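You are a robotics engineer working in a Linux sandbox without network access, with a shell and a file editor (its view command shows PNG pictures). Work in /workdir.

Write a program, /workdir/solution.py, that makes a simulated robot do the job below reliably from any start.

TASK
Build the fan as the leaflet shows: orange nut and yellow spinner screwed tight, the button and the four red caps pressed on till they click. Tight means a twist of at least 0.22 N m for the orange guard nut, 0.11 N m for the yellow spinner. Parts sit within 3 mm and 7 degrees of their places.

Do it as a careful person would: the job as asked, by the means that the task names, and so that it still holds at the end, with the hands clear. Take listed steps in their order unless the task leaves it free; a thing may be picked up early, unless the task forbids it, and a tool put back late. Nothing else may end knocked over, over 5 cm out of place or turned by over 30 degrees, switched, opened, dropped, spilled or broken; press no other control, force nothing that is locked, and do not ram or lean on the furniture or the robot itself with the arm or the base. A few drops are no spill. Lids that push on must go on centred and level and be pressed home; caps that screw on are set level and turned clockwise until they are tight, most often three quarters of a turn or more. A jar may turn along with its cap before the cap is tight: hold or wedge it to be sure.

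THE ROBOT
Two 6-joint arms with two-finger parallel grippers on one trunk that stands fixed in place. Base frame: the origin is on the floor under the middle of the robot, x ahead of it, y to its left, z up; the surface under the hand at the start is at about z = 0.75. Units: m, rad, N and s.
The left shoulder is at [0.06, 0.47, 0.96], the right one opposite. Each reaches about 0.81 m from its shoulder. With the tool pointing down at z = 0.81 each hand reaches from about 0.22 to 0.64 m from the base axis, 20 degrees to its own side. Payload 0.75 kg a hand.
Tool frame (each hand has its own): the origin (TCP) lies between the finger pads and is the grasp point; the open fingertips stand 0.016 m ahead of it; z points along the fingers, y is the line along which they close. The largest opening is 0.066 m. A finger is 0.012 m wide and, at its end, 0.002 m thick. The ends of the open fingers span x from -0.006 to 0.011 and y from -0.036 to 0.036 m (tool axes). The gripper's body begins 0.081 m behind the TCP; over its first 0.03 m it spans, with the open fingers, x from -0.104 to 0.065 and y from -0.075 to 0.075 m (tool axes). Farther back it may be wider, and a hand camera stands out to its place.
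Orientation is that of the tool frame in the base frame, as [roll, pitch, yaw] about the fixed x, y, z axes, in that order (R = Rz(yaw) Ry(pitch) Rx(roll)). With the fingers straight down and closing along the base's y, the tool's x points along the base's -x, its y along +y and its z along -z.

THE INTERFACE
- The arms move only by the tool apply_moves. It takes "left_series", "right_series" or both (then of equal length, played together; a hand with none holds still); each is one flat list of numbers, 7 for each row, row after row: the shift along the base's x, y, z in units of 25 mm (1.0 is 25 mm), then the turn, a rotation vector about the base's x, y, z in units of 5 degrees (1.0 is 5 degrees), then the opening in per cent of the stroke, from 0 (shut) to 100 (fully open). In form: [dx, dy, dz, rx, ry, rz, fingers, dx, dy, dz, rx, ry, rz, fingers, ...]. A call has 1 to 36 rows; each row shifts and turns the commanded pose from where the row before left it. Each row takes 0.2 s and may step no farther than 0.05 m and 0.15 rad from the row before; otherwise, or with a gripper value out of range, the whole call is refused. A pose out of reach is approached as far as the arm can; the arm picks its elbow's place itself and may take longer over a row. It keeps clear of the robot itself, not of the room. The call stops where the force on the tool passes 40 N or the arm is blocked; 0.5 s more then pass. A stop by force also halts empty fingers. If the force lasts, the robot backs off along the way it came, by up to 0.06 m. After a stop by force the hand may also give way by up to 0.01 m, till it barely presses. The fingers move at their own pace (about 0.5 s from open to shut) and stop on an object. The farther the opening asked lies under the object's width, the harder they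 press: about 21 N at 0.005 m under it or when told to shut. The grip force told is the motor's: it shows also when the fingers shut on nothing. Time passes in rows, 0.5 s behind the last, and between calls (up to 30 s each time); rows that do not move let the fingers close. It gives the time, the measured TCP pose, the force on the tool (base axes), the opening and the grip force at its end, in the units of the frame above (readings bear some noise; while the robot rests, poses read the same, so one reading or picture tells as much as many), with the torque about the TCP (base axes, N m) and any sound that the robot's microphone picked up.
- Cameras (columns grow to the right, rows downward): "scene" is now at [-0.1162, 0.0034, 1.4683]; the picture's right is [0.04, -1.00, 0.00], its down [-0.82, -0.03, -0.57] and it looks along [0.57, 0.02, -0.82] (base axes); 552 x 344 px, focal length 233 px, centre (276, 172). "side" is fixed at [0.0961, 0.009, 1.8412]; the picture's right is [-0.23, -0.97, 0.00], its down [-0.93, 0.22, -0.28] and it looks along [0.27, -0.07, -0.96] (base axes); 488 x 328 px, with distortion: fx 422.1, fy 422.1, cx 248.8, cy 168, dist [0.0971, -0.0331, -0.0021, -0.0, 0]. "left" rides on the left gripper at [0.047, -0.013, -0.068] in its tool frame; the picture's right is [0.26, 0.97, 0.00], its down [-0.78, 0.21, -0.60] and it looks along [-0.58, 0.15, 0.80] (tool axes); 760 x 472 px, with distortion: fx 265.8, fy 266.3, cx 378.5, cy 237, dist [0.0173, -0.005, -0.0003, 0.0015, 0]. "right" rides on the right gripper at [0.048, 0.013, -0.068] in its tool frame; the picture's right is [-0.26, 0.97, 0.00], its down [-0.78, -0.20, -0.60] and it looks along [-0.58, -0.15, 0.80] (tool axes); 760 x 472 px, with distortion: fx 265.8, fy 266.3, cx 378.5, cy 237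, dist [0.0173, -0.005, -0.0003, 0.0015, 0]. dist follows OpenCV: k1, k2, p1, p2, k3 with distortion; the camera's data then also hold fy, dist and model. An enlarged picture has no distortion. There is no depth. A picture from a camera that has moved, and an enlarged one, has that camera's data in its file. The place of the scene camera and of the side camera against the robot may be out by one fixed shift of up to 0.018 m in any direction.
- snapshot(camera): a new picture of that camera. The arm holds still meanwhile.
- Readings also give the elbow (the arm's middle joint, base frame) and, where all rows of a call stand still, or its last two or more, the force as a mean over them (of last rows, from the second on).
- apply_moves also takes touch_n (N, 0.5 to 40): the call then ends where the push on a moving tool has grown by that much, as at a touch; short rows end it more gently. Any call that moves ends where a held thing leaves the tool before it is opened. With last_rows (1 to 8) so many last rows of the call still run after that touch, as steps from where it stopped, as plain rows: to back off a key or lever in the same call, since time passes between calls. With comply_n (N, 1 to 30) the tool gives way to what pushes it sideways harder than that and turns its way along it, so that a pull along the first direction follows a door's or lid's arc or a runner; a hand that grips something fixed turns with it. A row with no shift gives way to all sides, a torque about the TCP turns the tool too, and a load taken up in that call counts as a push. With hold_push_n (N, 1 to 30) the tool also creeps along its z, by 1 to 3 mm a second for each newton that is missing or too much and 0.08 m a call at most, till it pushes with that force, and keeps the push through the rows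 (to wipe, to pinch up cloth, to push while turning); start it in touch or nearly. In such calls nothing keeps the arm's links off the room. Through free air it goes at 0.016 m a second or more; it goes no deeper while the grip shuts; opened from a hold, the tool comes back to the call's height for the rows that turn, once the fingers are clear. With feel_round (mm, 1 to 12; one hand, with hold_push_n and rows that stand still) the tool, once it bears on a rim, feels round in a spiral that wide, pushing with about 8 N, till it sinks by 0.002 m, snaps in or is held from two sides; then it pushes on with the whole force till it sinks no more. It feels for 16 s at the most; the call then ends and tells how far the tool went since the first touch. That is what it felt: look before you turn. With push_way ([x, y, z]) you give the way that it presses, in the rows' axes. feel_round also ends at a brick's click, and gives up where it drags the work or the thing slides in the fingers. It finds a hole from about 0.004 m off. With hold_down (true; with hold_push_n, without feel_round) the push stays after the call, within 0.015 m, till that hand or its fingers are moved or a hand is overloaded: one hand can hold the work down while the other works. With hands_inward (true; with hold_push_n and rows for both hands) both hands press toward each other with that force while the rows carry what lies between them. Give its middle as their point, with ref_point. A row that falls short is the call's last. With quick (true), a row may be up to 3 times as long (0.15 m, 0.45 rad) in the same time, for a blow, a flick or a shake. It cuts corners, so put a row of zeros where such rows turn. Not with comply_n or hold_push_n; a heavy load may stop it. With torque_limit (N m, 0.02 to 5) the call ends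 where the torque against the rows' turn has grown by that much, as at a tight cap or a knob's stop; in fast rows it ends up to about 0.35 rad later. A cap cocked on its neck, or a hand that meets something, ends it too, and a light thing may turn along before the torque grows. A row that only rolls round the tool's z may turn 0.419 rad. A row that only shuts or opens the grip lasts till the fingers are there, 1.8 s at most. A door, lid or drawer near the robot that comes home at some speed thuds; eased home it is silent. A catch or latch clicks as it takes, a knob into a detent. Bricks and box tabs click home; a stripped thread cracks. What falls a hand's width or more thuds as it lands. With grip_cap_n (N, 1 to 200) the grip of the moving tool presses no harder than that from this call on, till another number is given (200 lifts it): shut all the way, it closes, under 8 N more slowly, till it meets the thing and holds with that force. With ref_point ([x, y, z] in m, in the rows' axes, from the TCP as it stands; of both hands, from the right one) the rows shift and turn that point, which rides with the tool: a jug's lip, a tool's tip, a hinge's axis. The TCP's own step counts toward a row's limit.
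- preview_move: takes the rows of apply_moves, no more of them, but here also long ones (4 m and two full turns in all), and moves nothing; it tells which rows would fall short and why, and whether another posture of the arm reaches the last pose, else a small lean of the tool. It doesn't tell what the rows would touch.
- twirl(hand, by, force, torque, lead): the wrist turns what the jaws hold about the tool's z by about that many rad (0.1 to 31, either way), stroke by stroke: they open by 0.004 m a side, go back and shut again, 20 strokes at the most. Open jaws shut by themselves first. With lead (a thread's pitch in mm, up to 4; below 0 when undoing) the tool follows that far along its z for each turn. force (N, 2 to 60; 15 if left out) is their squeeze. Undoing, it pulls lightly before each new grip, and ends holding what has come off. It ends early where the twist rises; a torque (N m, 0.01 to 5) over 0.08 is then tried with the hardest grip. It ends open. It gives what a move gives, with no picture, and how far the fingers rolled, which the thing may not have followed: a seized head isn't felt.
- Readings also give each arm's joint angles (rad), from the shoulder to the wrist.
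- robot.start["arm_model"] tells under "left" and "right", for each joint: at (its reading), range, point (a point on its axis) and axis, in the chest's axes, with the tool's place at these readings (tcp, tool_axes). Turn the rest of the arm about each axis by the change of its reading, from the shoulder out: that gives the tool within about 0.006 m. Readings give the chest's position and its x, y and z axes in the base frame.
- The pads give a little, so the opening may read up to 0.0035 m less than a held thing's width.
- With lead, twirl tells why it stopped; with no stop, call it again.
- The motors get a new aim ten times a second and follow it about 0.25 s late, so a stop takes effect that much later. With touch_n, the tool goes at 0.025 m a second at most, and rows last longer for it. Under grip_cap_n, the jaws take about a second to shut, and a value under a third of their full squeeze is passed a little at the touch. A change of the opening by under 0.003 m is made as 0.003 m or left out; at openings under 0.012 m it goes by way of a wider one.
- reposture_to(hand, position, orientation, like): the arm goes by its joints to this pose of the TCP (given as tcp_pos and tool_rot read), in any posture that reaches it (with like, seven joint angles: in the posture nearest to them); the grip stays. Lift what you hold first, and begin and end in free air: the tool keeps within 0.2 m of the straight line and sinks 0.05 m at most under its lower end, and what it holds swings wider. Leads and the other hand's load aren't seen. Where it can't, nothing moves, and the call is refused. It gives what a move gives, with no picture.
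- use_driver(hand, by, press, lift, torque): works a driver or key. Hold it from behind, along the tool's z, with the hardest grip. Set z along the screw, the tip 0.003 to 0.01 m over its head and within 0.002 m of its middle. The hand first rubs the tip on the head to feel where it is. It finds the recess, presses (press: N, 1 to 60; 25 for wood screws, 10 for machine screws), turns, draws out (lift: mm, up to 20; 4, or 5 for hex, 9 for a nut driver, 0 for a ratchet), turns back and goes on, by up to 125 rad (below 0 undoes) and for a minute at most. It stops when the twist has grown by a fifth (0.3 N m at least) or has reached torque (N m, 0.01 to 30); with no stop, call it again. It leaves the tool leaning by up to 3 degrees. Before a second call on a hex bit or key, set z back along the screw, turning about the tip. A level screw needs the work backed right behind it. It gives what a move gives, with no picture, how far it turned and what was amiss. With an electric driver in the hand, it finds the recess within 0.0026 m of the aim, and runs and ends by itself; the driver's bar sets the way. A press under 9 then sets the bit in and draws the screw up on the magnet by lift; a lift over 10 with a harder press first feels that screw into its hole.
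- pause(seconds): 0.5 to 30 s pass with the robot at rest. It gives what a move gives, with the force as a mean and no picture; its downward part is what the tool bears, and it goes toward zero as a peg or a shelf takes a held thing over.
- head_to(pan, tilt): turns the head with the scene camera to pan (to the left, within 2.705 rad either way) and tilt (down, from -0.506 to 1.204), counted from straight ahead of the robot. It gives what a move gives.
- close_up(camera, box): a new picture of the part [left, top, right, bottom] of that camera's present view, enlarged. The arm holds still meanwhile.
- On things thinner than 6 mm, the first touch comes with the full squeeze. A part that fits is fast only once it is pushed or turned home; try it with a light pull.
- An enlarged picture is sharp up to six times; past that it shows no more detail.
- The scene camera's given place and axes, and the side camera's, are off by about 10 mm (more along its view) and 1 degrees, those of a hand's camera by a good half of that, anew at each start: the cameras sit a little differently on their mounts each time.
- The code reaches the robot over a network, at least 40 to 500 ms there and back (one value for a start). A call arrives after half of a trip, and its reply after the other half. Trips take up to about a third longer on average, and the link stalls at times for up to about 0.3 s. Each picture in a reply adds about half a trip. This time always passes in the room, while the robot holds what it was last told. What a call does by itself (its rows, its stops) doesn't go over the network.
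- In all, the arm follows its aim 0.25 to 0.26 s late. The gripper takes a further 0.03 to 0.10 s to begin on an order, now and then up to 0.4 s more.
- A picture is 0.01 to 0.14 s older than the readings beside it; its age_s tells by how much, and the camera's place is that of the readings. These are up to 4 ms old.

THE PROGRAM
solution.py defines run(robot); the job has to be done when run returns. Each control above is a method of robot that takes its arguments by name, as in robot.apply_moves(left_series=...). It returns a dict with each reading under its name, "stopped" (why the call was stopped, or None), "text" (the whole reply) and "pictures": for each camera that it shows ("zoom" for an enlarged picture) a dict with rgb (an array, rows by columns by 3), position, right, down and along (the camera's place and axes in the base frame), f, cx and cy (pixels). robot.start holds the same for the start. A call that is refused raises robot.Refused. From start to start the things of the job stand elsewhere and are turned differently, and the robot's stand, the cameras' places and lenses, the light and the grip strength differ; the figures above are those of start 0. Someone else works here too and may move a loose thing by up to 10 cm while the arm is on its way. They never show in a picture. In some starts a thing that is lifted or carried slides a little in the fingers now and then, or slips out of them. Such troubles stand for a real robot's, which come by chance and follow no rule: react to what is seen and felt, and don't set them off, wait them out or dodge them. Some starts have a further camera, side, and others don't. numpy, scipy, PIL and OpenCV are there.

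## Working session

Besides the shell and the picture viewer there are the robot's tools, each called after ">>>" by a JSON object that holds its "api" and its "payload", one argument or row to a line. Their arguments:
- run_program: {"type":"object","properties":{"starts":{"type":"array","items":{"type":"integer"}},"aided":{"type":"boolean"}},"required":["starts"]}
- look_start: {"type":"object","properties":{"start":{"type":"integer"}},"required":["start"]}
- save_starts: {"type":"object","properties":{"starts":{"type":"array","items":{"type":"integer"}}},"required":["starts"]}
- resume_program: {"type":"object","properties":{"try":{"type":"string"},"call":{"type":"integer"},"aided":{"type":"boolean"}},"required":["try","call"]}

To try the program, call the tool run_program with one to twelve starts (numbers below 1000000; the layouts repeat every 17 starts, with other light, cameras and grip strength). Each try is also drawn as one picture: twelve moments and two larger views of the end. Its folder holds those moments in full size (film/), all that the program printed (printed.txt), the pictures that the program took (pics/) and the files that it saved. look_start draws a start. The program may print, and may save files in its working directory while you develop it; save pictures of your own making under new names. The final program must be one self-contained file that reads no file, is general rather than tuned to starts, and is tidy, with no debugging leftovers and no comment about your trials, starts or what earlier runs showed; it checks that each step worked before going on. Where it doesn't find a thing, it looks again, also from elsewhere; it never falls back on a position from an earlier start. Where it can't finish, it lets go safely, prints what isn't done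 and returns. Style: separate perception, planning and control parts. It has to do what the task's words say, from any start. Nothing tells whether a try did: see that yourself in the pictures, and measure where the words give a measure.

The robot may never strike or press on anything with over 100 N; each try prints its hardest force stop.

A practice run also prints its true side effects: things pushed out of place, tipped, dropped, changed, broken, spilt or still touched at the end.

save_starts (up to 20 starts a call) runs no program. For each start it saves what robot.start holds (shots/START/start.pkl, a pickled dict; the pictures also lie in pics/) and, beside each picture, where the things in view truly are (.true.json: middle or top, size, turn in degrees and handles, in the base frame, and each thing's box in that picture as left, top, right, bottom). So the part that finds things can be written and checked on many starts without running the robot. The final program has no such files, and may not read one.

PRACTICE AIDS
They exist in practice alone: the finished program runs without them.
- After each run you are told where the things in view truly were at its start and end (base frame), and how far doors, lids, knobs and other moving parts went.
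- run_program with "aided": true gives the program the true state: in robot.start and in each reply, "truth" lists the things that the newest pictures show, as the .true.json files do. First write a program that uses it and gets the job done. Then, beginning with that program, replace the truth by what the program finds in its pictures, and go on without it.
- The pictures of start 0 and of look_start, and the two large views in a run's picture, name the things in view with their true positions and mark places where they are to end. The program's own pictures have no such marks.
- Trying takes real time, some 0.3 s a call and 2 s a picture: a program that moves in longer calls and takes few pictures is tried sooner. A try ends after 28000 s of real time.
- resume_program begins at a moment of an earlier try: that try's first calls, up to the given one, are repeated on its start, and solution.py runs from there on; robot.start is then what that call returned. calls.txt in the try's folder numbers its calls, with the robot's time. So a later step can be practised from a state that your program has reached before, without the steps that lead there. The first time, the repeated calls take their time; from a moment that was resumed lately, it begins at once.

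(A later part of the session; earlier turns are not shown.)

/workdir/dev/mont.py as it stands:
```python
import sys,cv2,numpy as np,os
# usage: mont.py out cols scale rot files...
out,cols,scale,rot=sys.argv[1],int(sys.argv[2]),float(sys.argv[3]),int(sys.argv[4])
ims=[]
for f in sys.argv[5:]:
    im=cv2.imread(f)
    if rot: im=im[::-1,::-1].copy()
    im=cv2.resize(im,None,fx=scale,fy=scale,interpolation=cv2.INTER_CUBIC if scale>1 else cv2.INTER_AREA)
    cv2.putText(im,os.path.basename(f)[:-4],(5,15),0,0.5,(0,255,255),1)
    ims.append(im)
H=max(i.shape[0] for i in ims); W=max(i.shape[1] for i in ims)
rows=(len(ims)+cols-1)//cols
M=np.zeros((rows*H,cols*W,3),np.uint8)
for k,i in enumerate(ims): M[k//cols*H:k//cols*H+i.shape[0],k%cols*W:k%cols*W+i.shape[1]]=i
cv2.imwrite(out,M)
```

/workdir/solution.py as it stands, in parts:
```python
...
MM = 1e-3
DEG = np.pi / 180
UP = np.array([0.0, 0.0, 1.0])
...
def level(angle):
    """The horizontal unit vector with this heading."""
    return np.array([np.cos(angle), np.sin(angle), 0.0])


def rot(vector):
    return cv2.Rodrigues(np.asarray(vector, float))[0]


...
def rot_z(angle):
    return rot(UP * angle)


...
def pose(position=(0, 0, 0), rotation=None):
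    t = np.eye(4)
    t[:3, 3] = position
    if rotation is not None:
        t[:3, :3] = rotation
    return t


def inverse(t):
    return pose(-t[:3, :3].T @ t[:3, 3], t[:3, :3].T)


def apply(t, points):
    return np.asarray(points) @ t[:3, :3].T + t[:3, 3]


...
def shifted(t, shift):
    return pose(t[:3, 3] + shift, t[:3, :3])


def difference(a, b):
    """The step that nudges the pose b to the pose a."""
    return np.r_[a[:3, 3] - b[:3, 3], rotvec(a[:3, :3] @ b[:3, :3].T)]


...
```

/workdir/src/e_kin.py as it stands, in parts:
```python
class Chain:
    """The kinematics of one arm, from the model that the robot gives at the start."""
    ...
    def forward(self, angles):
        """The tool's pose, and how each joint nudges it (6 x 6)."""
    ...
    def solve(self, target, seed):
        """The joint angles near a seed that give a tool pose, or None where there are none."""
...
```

View /workdir/tmp/m.png

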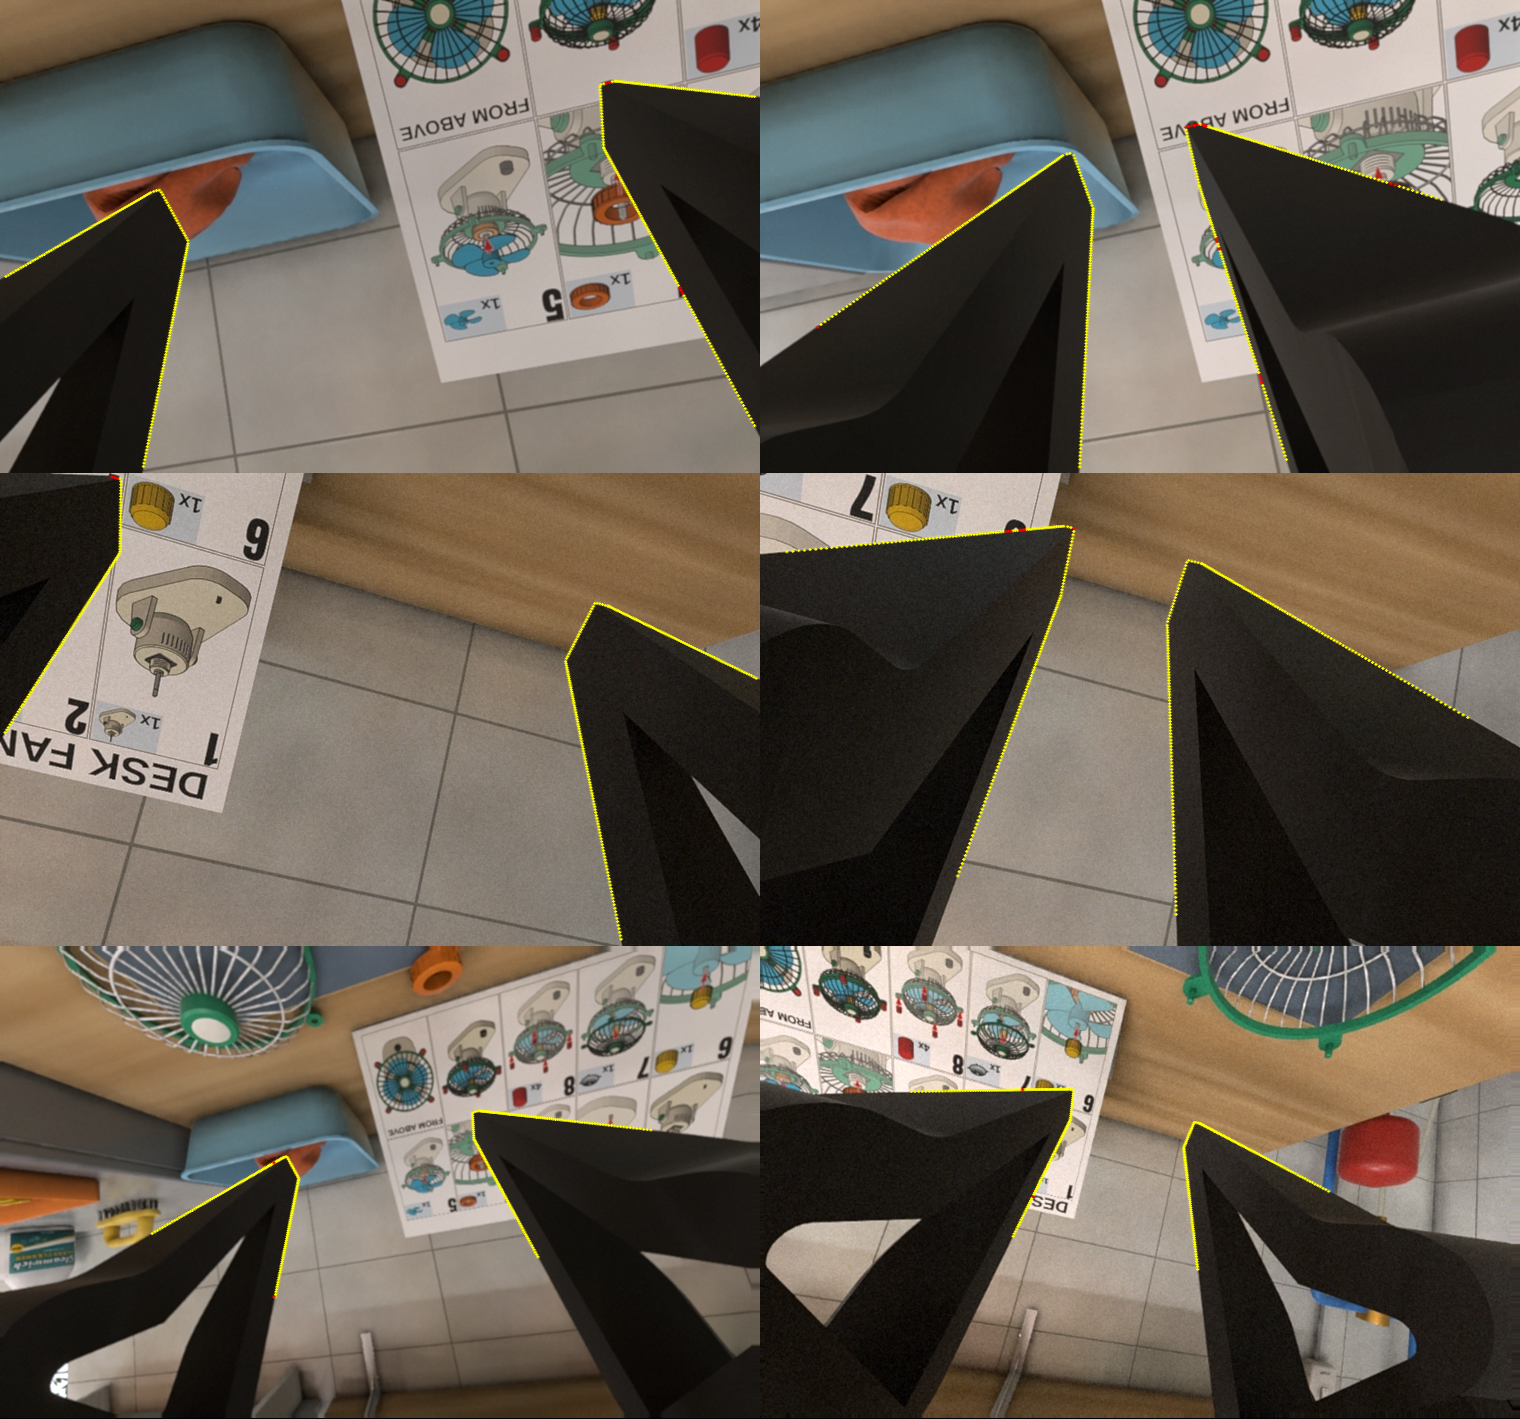

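```bash
cd /workdir && cat > dev/ctl0.py <<'E'
import pickle
np.set_printoptions(precision=2, suppress=True, linewidth=200)
def readpose(r,h): return pose(r[h+'_tcp_pos'],Rotation.from_euler('xyz',r[h+'_tool_rot']).as_matrix())
DOWN = np.array([[-1.,0,0],[0,1,0],[0,0,-1]])
BAND=np.array([5,13.5,5,3.5,3,5])*1e-3
class A:
    def __init__(s,robot,h,log):
        s.robot=robot; s.log=log; s.h=h; s.ch=Chain(robot.start,h); s.r=robot.start; s.op=100; s.c=s.q()
    def q(s): return s.ch.solve(readpose(s.r,s.h),np.array(s.r[s.h+'_joint angles'])[s.ch.MOVING])
    def T(s): return readpose(s.r,s.h)
    def play(s,cs,**k):
        rows=[]; T0=s.ch.forward(s.c)[0]
        for c in cs:
            T=s.ch.forward(c)[0]; d=difference(T,T0); T0=T; s.c=c
            rows+=list(d[:3]/.025)+list(d[3:]/DEG/5)+[s.op]
        s.r=s.robot.apply_moves(**{s.h+'_series':[float(x) for x in rows]},**k); s.log.append(('apply_moves',dict(c=s.c,h=s.h),s.r))
    def go(s,T,n=20,rest=2):
        c=s.ch.solve(T,s.c); s.play([s.c+(c-s.c)*k/n for k in range(1,n+1)]+[c]*rest)
E
cat > dev/e9.py <<'E'
def run(robot):
    log=[]; L,R=A(robot,'left',log),A(robot,'right',log)
    L.go(pose([0.3,0.33,1.05],DOWN)); R.go(pose([0.42,-0.2,1.0],DOWN))
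    rng=np.random.default_rng(1)
    for trial in range(10):
        R.go(pose([0.42,-0.2,1.05]+rng.uniform(-.06,.06,3)*[1,1,.3],DOWN),8,0)
        G=pose([0.42,-0.2,0.97]+rng.uniform(-.05,.05,3)*[1,1,.3],rot_z(rng.uniform(-.5,.5))@DOWN)
        R.go(G,8,0); out=[]
        mode=trial%2
        for k in range(14):
            if k>=7: G=shifted(G,[0,0,-.003])
            q=R.q(); J=R.ch.forward(q)[1]; e=difference(G,R.T())
            if mode==0: dq=np.linalg.solve(J,np.r_[e[:3],0,0,0])
            else: dq=np.r_[np.linalg.solve(J[:3,:3],e[:3]),0,0,0]
            R.play([R.c+dq]); e=difference(R.T(),G)[:3]*1000; rad=level(q[0]); tan=np.cross(UP,rad)
            out.append('%.1f,%.1f,%.1f'%(e@rad,e@tan,e[2]))
        print(mode,' | '.join(out),(R.c-R.q())*1000)
    pickle.dump((robot.start,log),open('log.pkl','wb'))
E
cat src/a_* src/e_kin.py dev/ctl0.py dev/e9.py > solution.py
```

```text
(no output)
```

>>> {"api": "run_program", "payload": {
  "starts": [16,3],
  "aided": true
}}

```text
start 16: the program ran to its end; ended at 211 s after 162 calls; force stops 0; side effects: none; picture: runs/014_start16/film.png
truly, at the start (base frame, m): fan foot with motor middle [0.456, 0.011, 0.835], turned -90.0 degrees; rear guard middle [0.5, 0.31, 0.785], turned -90.0 degrees; blue propeller middle [0.37, 0.165, 0.771], turned -90.0 degrees; front guard middle [0.539, -0.327, 0.785], turned -7.0 degrees; black push button middle [0.328, -0.014, 0.766], turned 74.0 degrees; orange guard nut middle [0.607, -0.137, 0.763], turned 80.0 degrees; yellow spinner middle [0.35, -0.153, 0.768], turned 159.0 degrees; red guard cap middle [0.313, 0.028, 0.766], turned 91.0 degrees; red guard cap middle [0.387, -0.426, 0.759], turned 113.0 degrees; red guard cap middle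 [0.376, -0.272, 0.766], turned -94.0 degrees; red guard cap middle [0.306, -0.22, 0.766], turned -36.0 degrees; fan parts board middle [0.445, 0.01, 0.754], turned -90.0 degrees; desk fan leaflet middle [0.753, -0.025, 0.883], turned -90.0 degrees
truly, at the end (base frame, m): fan foot with motor middle [0.456, 0.011, 0.835], turned -90.0 degrees; rear guard middle [0.5, 0.31, 0.785], turned -90.0 degrees; blue propeller middle [0.37, 0.165, 0.771], turned -90.0 degrees; front guard middle [0.539, -0.327, 0.785], turned -7.0 degrees; black push button middle [0.328, -0.014, 0.766], turned 74.0 degrees; orange guard nut middle [0.607, -0.137, 0.763], turned 80.0 degrees; yellow spinner middle [0.35, -0.153, 0.768], turned 159.0 degrees; red guard cap middle [0.313, 0.028, 0.766], turned 91.0 degrees; red guard cap middle [0.387, -0.426, 0.759], turned 113.0 degrees; red guard cap middle [0.376, -0.272, 0.766], turned -94.0 degrees; red guard cap middle [0.306, -0.22, 0.766], turned -36.0 degrees; fan parts board middle [0.445, 0.01, 0.754], turned -90.0 degrees; desk fan leaflet middle [0.753, -0.025, 0.883], turned -90.0 degrees
0.4,6.1 | -0.6,-0.5,-4.7 | -1.4,-0.6,-1.8 | -1.3,-0.5,1.3 | 0.1,-0.3,4.2 | 2.6,-0.6,4.0 | 0.4,-0.3,-1.0 [ 11.16   7.17  -7.42 -13.4    3.16  11.73]
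1 -1.0,0.2,-1.1 | -1.9,-1.2,-4.1 | 0.3,-0.7,-2.2 | 0.2,-0.7,-2.0 | 0.4,-0.7,-1.8 | -0.4,-0.7,-1.8 | 1.0,-0.5,-1.3 | 1.0,-0.5,1.9 | 0.7,-0.4,4.9 | -0.2,-0.4,6.3 | -0.9,-0.3,-0.4 | -0.7,0.3,0.5 | -0.4,0.7,-1.7 | -0.6,2.0,0.0 [  5.4   14.15 -23.44 -11.34   9.36   7.72]
0 -0.6,-0.6,0.1 | -0.9,-0.9,-0.9 | -1.1,-0.9,-1.3 | -1.7,-0.9,-2.3 | -0.2,-0.9,-0.1 | -0.0,-0.9,0.0 | 0.0,-0.8,0.2 | 1.3,0.9,2.4 | 2.1,0.9,2.3 | -0.2,1.0,-1.5 | -0.1,0.6,0.5 | 0.2,0.8,1.3 | 0.1,0.3,-0.2 | -0.3,0.6,-0.8 [-0.23 13.53 -7.69 -8.76  1.52  5.07]
1 0.4,-0.5,-0.7 | 0.8,-0.7,-0.6 | 0.9,-0.7,-0.5 | 1.3,-0.7,-0.4 | 1.3,-0.7,-0.4 | 0.7,-0.6,-1.2 | -0.4,-0.5,-2.4 | -0.8,-0.5,0.4 | 0.0,-0.4,3.4 | 0.0,0.1,6.1 | -0.2,0.5,0.1 | -1.2,0.7,-1.8 | -1.2,0.7,-1.6 | -0.7,0.5,0.1 [  1.86  10.84 -26.29   0.23   5.84   2.75]
0 -3.6,0.1,-5.0 | -0.7,-0.0,2.8 | 1.3,-0.1,4.5 | 2.5,-0.2,3.1 | 0.6,-0.3,-2.5 | 0.1,-0.4,-2.7 | -1.7,-0.4,-2.6 | -1.6,-0.5,0.7 | -0.4,-0.2,4.1 | 3.3,-0.4,6.8 | -0.4,-0.5,-2.2 | 0.0,-0.5,0.4 | -0.2,-0.4,1.1 | 0.4,-0.4,1.0 [ 8.92  8.82 -0.78 -3.74 -1.86  8.11]
1 -1.4,1.2,-2.0 | -1.2,1.0,-1.4 | -0.7,1.1,0.5 | -0.5,1.2,0.8 | 0.3,1.1,0.9 | 0.7,0.5,1.0 | 0.9,-0.4,1.4 | 1.6,-1.5,4.1 | 0.2,-1.6,4.2 | -0.1,-1.6,1.1 | -0.8,-0.3,-0.7 | -0.7,-0.2,-0.1 | -1.4,-0.0,-2.2 | -1.3,0.9,-0.9 [ 12.03  11.11 -16.19 -14.18  -0.66  12.75]
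0 -0.1,-0.0,-0.5 | 0.1,1.2,-1.1 | -0.5,1.3,-1.3 | -1.3,1.0,-1.5 | -1.3,1.0,-1.1 | -0.6,0.8,-0.6 | 0.5,0.0,0.5 | 2.1,-0.2,2.7 | 1.2,-0.3,-0.5 | 0.2,-0.3,-0.7 | -0.5,-0.2,-0.8 | 0.0,-0.2,2.3 | -0.2,-0.2,1.2 | 0.2,-0.5,1.3 [-0.59 13.5  -8.63  1.14  6.16  1.71]
1 -0.8,-0.4,-1.6 | -1.3,-0.3,-1.4 | -1.1,-0.0,-0.0 | -0.2,0.1,0.4 | -0.1,0.3,0.7 | 0.1,0.2,0.9 | 0.6,0.2,1.2 | 0.6,0.2,4.3 | 0.2,0.2,3.4 | 1.2,0.2,1.8 | 0.4,0.0,0.8 | -0.1,-0.1,-0.1 | -1.1,0.3,-1.6 | -1.2,0.1,-1.0 [ -1.66  13.96 -17.92   5.85   7.19   0.92]
0 -4.3,-0.2,-5.9 | 0.2,-0.4,4.0 | 1.9,-0.1,4.6 | 1.7,-0.4,1.1 | 0.5,-0.6,-2.0 | 0.0,-0.5,-2.1 | -1.3,-0.5,-2.0 | -1.4,-0.3,1.1 | -0.1,-0.2,4.3 | 2.2,-0.3,5.1 | 0.3,-0.3,0.6 | -0.5,-0.3,-0.3 | -0.2,-0.1,0.7 | -0.2,0.2,-0.1 [  8.84  14.53 -11.68  -4.75   7.18   9.99]
1 -1.4,1.1,-2.2 | -2.2,1.7,-0.6 | -1.1,1.7,-0.1 | 0.1,1.3,1.4 | 0.8,0.7,1.5 | 0.5,-0.5,1.6 | 0.6,-0.5,1.6 | 0.5,-0.6,4.5 | 0.7,-0.9,2.1 | 0.2,-0.7,-0.3 | -0.3,-0.8,-1.3 | -0.0,-0.9,1.0 | -0.5,-0.9,0.1 | -1.3,0.0,-3.0 [ 12.97   8.12 -10.07 -12.52  -0.73   9.09]

start 3: the program ran to its end; ended at 168 s after 162 calls; force stops 0; side effects: none; picture: runs/014_start3/film.png
truly, at the start (base frame, m): fan foot with motor middle [0.504, 0.065, 0.835], turned -90.0 degrees; rear guard middle [0.548, 0.363, 0.785], turned -90.0 degrees; blue propeller middle [0.418, 0.218, 0.771], turned -90.0 degrees; front guard middle [0.572, -0.278, 0.785], turned 94.0 degrees; black push button middle [0.355, 0.096, 0.766], turned -53.0 degrees; orange guard nut middle [0.626, -0.086, 0.764], turned -125.0 degrees; yellow spinner middle [0.375, -0.058, 0.768], turned -64.0 degrees; red guard cap middle [0.329, -0.35, 0.759], turned -158.0 degrees; red guard cap middle [0.355, -0.191, 0.766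], turned -153.0 degrees; red guard cap middle [0.441, -0.319, 0.766], turned 178.0 degrees; red guard cap middle [0.398, -0.313, 0.766], turned 8.0 degrees; fan parts board middle [0.494, 0.063, 0.754], turned -90.0 degrees
truly, at the end (base frame, m): fan foot with motor middle [0.504, 0.065, 0.835], turned -90.0 degrees; rear guard middle [0.548, 0.363, 0.785], turned -90.0 degrees; blue propeller middle [0.418, 0.218, 0.771], turned -90.0 degrees; front guard middle [0.572, -0.278, 0.785], turned 94.0 degrees; black push button middle [0.355, 0.096, 0.766], turned -53.0 degrees; orange guard nut middle [0.626, -0.086, 0.764], turned -125.0 degrees; yellow spinner middle [0.375, -0.058, 0.768], turned -64.0 degrees; red guard cap middle [0.329, -0.35, 0.759], turned -158.0 degrees; red guard cap middle [0.355, -0.191, 0.766], turned -153.0 degrees; red guard cap middle [0.441, -0.319, 0.766], turned 178.0 degrees; red guard cap middle [0.398, -0.313, 0.766], turned 8.0 degrees; fan parts board middle [0.494, 0.063, 0.754], turned -90.0 degrees
truly, parts that move: clothes peg jaw turns from 0 (shut) to 18 (open) degrees: -0 at the start, -0 to -0 on the way, -0 at the end
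.3 | 0.2,-0.6,5.7 | 3.5,-0.5,6.5 | 0.2,-0.5,-3.1 | 0.2,-0.6,-0.6 | -0.5,-0.5,0.1 | -0.2,-0.4,0.9 [ 11.51   6.04  -5.87 -14.12  -0.24  15.24]
1 -0.4,-0.3,-0.1 | -0.5,-0.4,-0.2 | -1.0,-0.6,-1.2 | -0.4,-0.6,-1.3 | -0.5,-0.6,-1.3 | -1.0,-0.6,-1.3 | -0.6,-1.8,-1.3 | 0.3,-0.7,1.8 | 0.3,0.0,3.2 | 1.0,-0.5,1.5 | 0.3,1.1,1.0 | -0.6,1.3,-1.1 | -0.6,1.3,-0.7 | -0.1,1.3,-0.4 [  2.38  14.81 -15.36 -15.54   0.94  11.61]
0 0.6,-0.2,0.9 | -0.1,-1.0,-1.4 | -0.3,-1.0,-1.6 | -1.0,-0.9,-1.6 | -2.5,-1.2,-1.1 | 0.2,-0.9,0.0 | 0.2,-0.3,0.1 | 1.9,0.5,3.3 | 1.3,0.4,1.1 | 0.5,0.4,-0.5 | -0.0,0.3,0.4 | -0.6,0.4,1.3 | 1.0,0.4,0.0 | -0.3,0.4,-0.4 [  5.18   9.62   6.33 -13.77 -13.27   9.49]
1 -0.7,-0.2,-1.3 | 0.0,-0.2,0.2 | 0.6,-0.2,-0.0 | 1.1,-0.4,0.1 | 1.5,-0.4,0.1 | 1.9,-0.2,-0.3 | -0.2,-0.2,-5.0 | -0.9,-0.5,-2.0 | -1.4,-0.6,1.1 | -0.4,-0.6,4.2 | -0.3,-0.4,2.9 | -0.5,-0.5,0.3 | 0.3,-0.3,-1.2 | 1.6,-0.2,1.5 [  5.87  11.24 -16.63  -4.96   8.72   2.67]
0 -1.8,0.2,-3.5 | -2.6,-0.0,-2.0 | 0.1,-0.0,3.7 | 1.8,-0.3,4.1 | 1.8,-0.4,0.7 | -0.2,-0.7,-3.4 | -1.2,-0.5,-3.4 | -2.3,-0.4,-0.0 | -0.6,-0.4,4.2 | 2.7,-0.7,7.1 | 1.6,-0.4,0.9 | 0.0,-0.5,-1.1 | -0.6,0.4,0.2 | -0.6,0.3,1.2 [  5.28  13.6   -3.62 -10.04  -2.04   5.72]
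1 -0.8,-0.3,-2.2 | -1.0,-0.2,-0.3 | -1.0,-0.1,-0.0 | -1.2,0.1,0.5 | -0.3,0.4,1.7 | 0.4,0.4,1.9 | 1.8,0.3,1.8 | 0.5,0.7,3.6 | -0.7,0.9,3.4 | -0.1,0.7,-1.1 | 0.2,0.4,0.6 | -0.6,-0.0,-1.4 | -0.2,-0.0,0.9 | -0.8,0.1,-2.1 [  0.09   9.49  -7.33 -14.57  -6.83  13.84]
0 -0.6,-0.5,-0.6 | -0.4,0.3,-1.0 | -1.1,0.5,-2.0 | -2.7,0.4,-2.2 | -0.2,0.4,0.0 | -0.0,0.4,0.0 | 0.8,0.4,0.3 | 2.0,0.5,3.3 | 0.8,0.4,-1.5 | 0.6,0.3,0.4 | -0.1,0.5,-0.3 | -0.1,0.2,0.3 | -0.4,0.4,1.1 | 0.2,-0.4,1.7 [-5.2  15.58 -7.07  0.83  4.73  3.29]
1 -0.7,-0.2,-1.6 | -0.8,-0.2,-0.4 | -0.7,-0.1,-0.3 | -0.8,-0.0,-0.1 | -0.6,-0.0,0.1 | 0.2,-0.3,2.3 | 1.9,0.7,2.4 | 2.0,0.7,5.2 | -0.7,0.8,1.2 | -1.2,0.7,-1.3 | -1.5,0.8,-0.3 | -0.7,0.6,-0.4 | -0.3,-0.1,0.5 | -0.6,-0.3,-1.2 [ -4.71  16.59 -24.2    1.24   6.96   2.03]
0 -1.3,-0.8,-1.3 | -2.1,-0.9,-1.0 | -2.6,-0.8,-0.0 | -0.1,-1.2,3.6 | 1.4,-1.1,3.7 | 2.7,0.1,1.6 | 0.8,0.3,-2.1 | -0.9,0.1,-1.4 | -0.7,0.2,0.5 | 0.5,0.4,3.5 | -0.3,0.2,0.9 | 0.2,0.2,1.5 | -0.3,0.2,0.3 | 0.1,0.2,0.1 [  6.72  12.18  -0.19 -14.39  -5.25  13.  ]
1 -0.5,-0.5,0.1 | -0.5,-0.4,0.5 | -0.6,-0.3,0.5 | -0.4,0.4,0.4 | 0.2,0.8,0.4 | -0.1,0.7,0.4 | -0.2,0.8,0.4 | -0.5,1.2,3.6 | -1.3,1.2,0.0 | -0.2,1.0,1.0 | -0.2,-0.2,-1.3 | -0.7,-0.3,0.7 | -0.2,-0.2,-1.4 | 0.4,-0.3,1.2 [  3.5   11.36 -12.43 -17.34  -2.67  12.59]
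```

```bash
cd /workdir && cat > dev/e10.py <<'E'
def box_at(pic,P,size):
    v=np.array(P)-pic['position']
    z=v@pic['along']; u=pic['cx']+pic['f']*(v@pic['right'])/z; w=pic['cy']+pic['f']*(v@pic['down'])/z
    h=pic['f']*size/z/2
    H,W=pic['rgb'].shape[:2]
    return [int(max(0,u-h*W/H)),int(max(0,w-h)),int(min(W,u+h*W/H)),int(min(H,w+h))]
CAL={'left':(np.array([-0.69,0.06,-0.11,1.6,0.33,1.18])*DEG,np.r_[np.array([-8.0,6.1,0.9])*MM,np.array([0.47,-0.46,-0.09])*DEG]),
     'right':(np.array([0.11,0.42,-0.59,-0.44,0.93,0.70])*DEG,np.r_[np.array([0.8,-0.9,1.4])*MM,np.array([-0.21,-0.06,0.04])*DEG])}
def run(robot):
    log=[]; L,R=A(robot,'left',log),A(robot,'right',log)
    L.go(pose([0.3,0.33,1.05],DOWN)); R.go(pose([0.42,-0.2,1.0],DOWN))
    def view(a,P,yaw,pitch,dist,size):
        Rm=rot_z(yaw)@rot([0,-pitch,0])@DOWN
        d=Rm@np.array([-0.45,0,0.89]); cam=np.array(P)-d*dist
        T=pose(cam-Rm@np.array([0.047,0,-0.068]),Rm)
        c=a.ch.solve(T,a.c)
        if c is None: print('no',P,yaw,pitch); return
        T=a.ch.forward(c-CAL[a.h][0])[0]
        up=a.ch.solve(shifted(T,[0,0,.04]),a.c)
        if up is None: print('no',P,yaw,pitch); return
        n=int(max(np.abs(up-a.c).max()/.07,6))
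        a.go(shifted(T,[0,0,.04]),min(n,36),0); a.go(T,4)
        r=robot.snapshot(camera=a.h); log.append(('snapshot',dict(camera=a.h),r)); pic=r['pictures'][a.h]
        Pr=apply(a.T()@inverse(a.ch.forward(a.q()+CAL[a.h][0])[0]),P)
        log.append(('close_up',dict(camera=a.h),robot.close_up(camera=a.h,box=box_at(pic,Pr,size))))
        a.go(shifted(T,[0,0,.04]),4,0)
    for P,size,vs in (([0.376,-0.272,0.766],.045,((0,0),(0,.5),(-.8,.3),(1,.5),(1.8,.2),(.8,-.3))),([0.35,-0.153,0.768],.055,((0,0),(0,.5),(-.6,.3),(1,.5),(1.8,.2),(.8,-.3))),
                 ([0.328,-0.014,0.766],.05,((0.6,0),(0.6,.5),(1.2,.3),(1.2,.55),(2.2,.3),(1.2,-.2)))):
        for yaw,pitch in vs: view(R,P,yaw,pitch,.14,size)
    R.go(pose([0.42,-0.2,1.0],rot_z(1)@DOWN))
    for yaw,pitch in ((.6,.2),(.5,.55),(1.2,.4),(1.2,.1),(.1,.3),(.6,0)): view(R,[0.607,-0.137,0.763],yaw,pitch,.17,.08)
    R.go(pose([0.35,-0.35,1.0],rot_z(.3)@DOWN))
    for yaw,pitch in ((0,.2),(-.6,.5),(-1.2,.5),(-1.8,.3),(-2.4,.2),(.6,.2),(1.2,0),(-.7,-.3)): view(L,[0.37,0.165,0.771],yaw,pitch,.19,.14)
    pickle.dump((robot.start,log),open('log.pkl','wb'))
E
cat src/a_* src/e_kin.py dev/ctl0.py dev/e10.py > solution.py
```

```text
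(no output)
```

>>> {"api": "run_program", "payload": {
  "starts": [16],
  "aided": true
}}

```text
start 16: the program ran to its end; ended at 280 s after 154 calls; force stops 0; side effects: none; picture: runs/015_start16/film.png
truly, at the start (base frame, m): fan foot with motor middle [0.456, 0.011, 0.835], turned -90.0 degrees; rear guard middle [0.5, 0.31, 0.785], turned -90.0 degrees; blue propeller middle [0.37, 0.165, 0.771], turned -90.0 degrees; front guard middle [0.539, -0.327, 0.785], turned -7.0 degrees; black push button middle [0.328, -0.014, 0.766], turned 74.0 degrees; orange guard nut middle [0.607, -0.137, 0.763], turned 80.0 degrees; yellow spinner middle [0.35, -0.153, 0.768], turned 159.0 degrees; red guard cap middle [0.313, 0.028, 0.766], turned 91.0 degrees; red guard cap middle [0.387, -0.426, 0.759], turned 113.0 degrees; red guard cap middle [0.376, -0.272, 0.766], turned -94.0 degrees; red guard cap middle [0.306, -0.22, 0.766], turned -36.0 degrees; fan parts board middle [0.445, 0.01, 0.754], turned -90.0 degrees; desk fan leaflet middle [0.753, -0.025, 0.883], turned -90.0 degrees
truly, at the end (base frame, m): fan foot with motor middle [0.456, 0.011, 0.835], turned -90.0 degrees; rear guard middle [0.5, 0.31, 0.785], turned -90.0 degrees; blue propeller middle [0.37, 0.165, 0.771], turned -90.0 degrees; front guard middle [0.539, -0.327, 0.785], turned -7.0 degrees; black push button middle [0.328, -0.014, 0.766], turned 74.0 degrees; orange guard nut middle [0.607, -0.137, 0.763], turned 80.0 degrees; yellow spinner middle [0.35, -0.153, 0.768], turned 159.0 degrees; red guard cap middle [0.313, 0.028, 0.766], turned 91.0 degrees; red guard cap middle [0.387, -0.426, 0.759], turned 113.0 degrees; red guard cap middle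 [0.376, -0.272, 0.766], turned -94.0 degrees; red guard cap middle [0.306, -0.22, 0.766], turned -36.0 degrees; fan parts board middle [0.445, 0.01, 0.754], turned -90.0 degrees; clothes peg jaw middle [0.5, -0.679, 0.86], turned to -0.0 degrees (shut 0.0, open 18.0); clothes peg middle [0.511, -0.679, 0.86], turned -89.0 degrees; clothes peg jaw middle [0.538, -0.679, 0.86], turned to -0.0 degrees (shut 0.0, open 18.0); clothes peg middle [0.549, -0.679, 0.86], turned -92.0 degrees
truly, parts that move: clothes peg jaw turns from 0 (shut) to 18 (open) degrees: -0 at the start, -0 to -0 on the way, -0 at the end; clothes peg jaw turns from 0 (shut) to 18 (open) degrees: -0 at the start, -0 to -0 on the way, -0 at the end; clothes peg jaw turns from 0 (shut) to 18 (open) degrees: -0 at the start, -0 to -0 on the way, -0 at the end; tumble dryer water tank slides from 0 (shut) to 200 (open) mm: 0 at the start, 0 to 0 on the way, 0 at the end; clothes peg jaw turns from 0 (shut) to 18 (open) degrees: -0 at the start, -0 to -0 on the way, -0 at the end
no [0.607, -0.137, 0.763] 1.2 0.1
no [0.607, -0.137, 0.763] 0.6 0
```

```bash
cd /workdir && python dev/mont.py tmp/m2.png 5 0.5 1 runs/015_start16/pics/*zoom.png
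```

```text
(no output)
```

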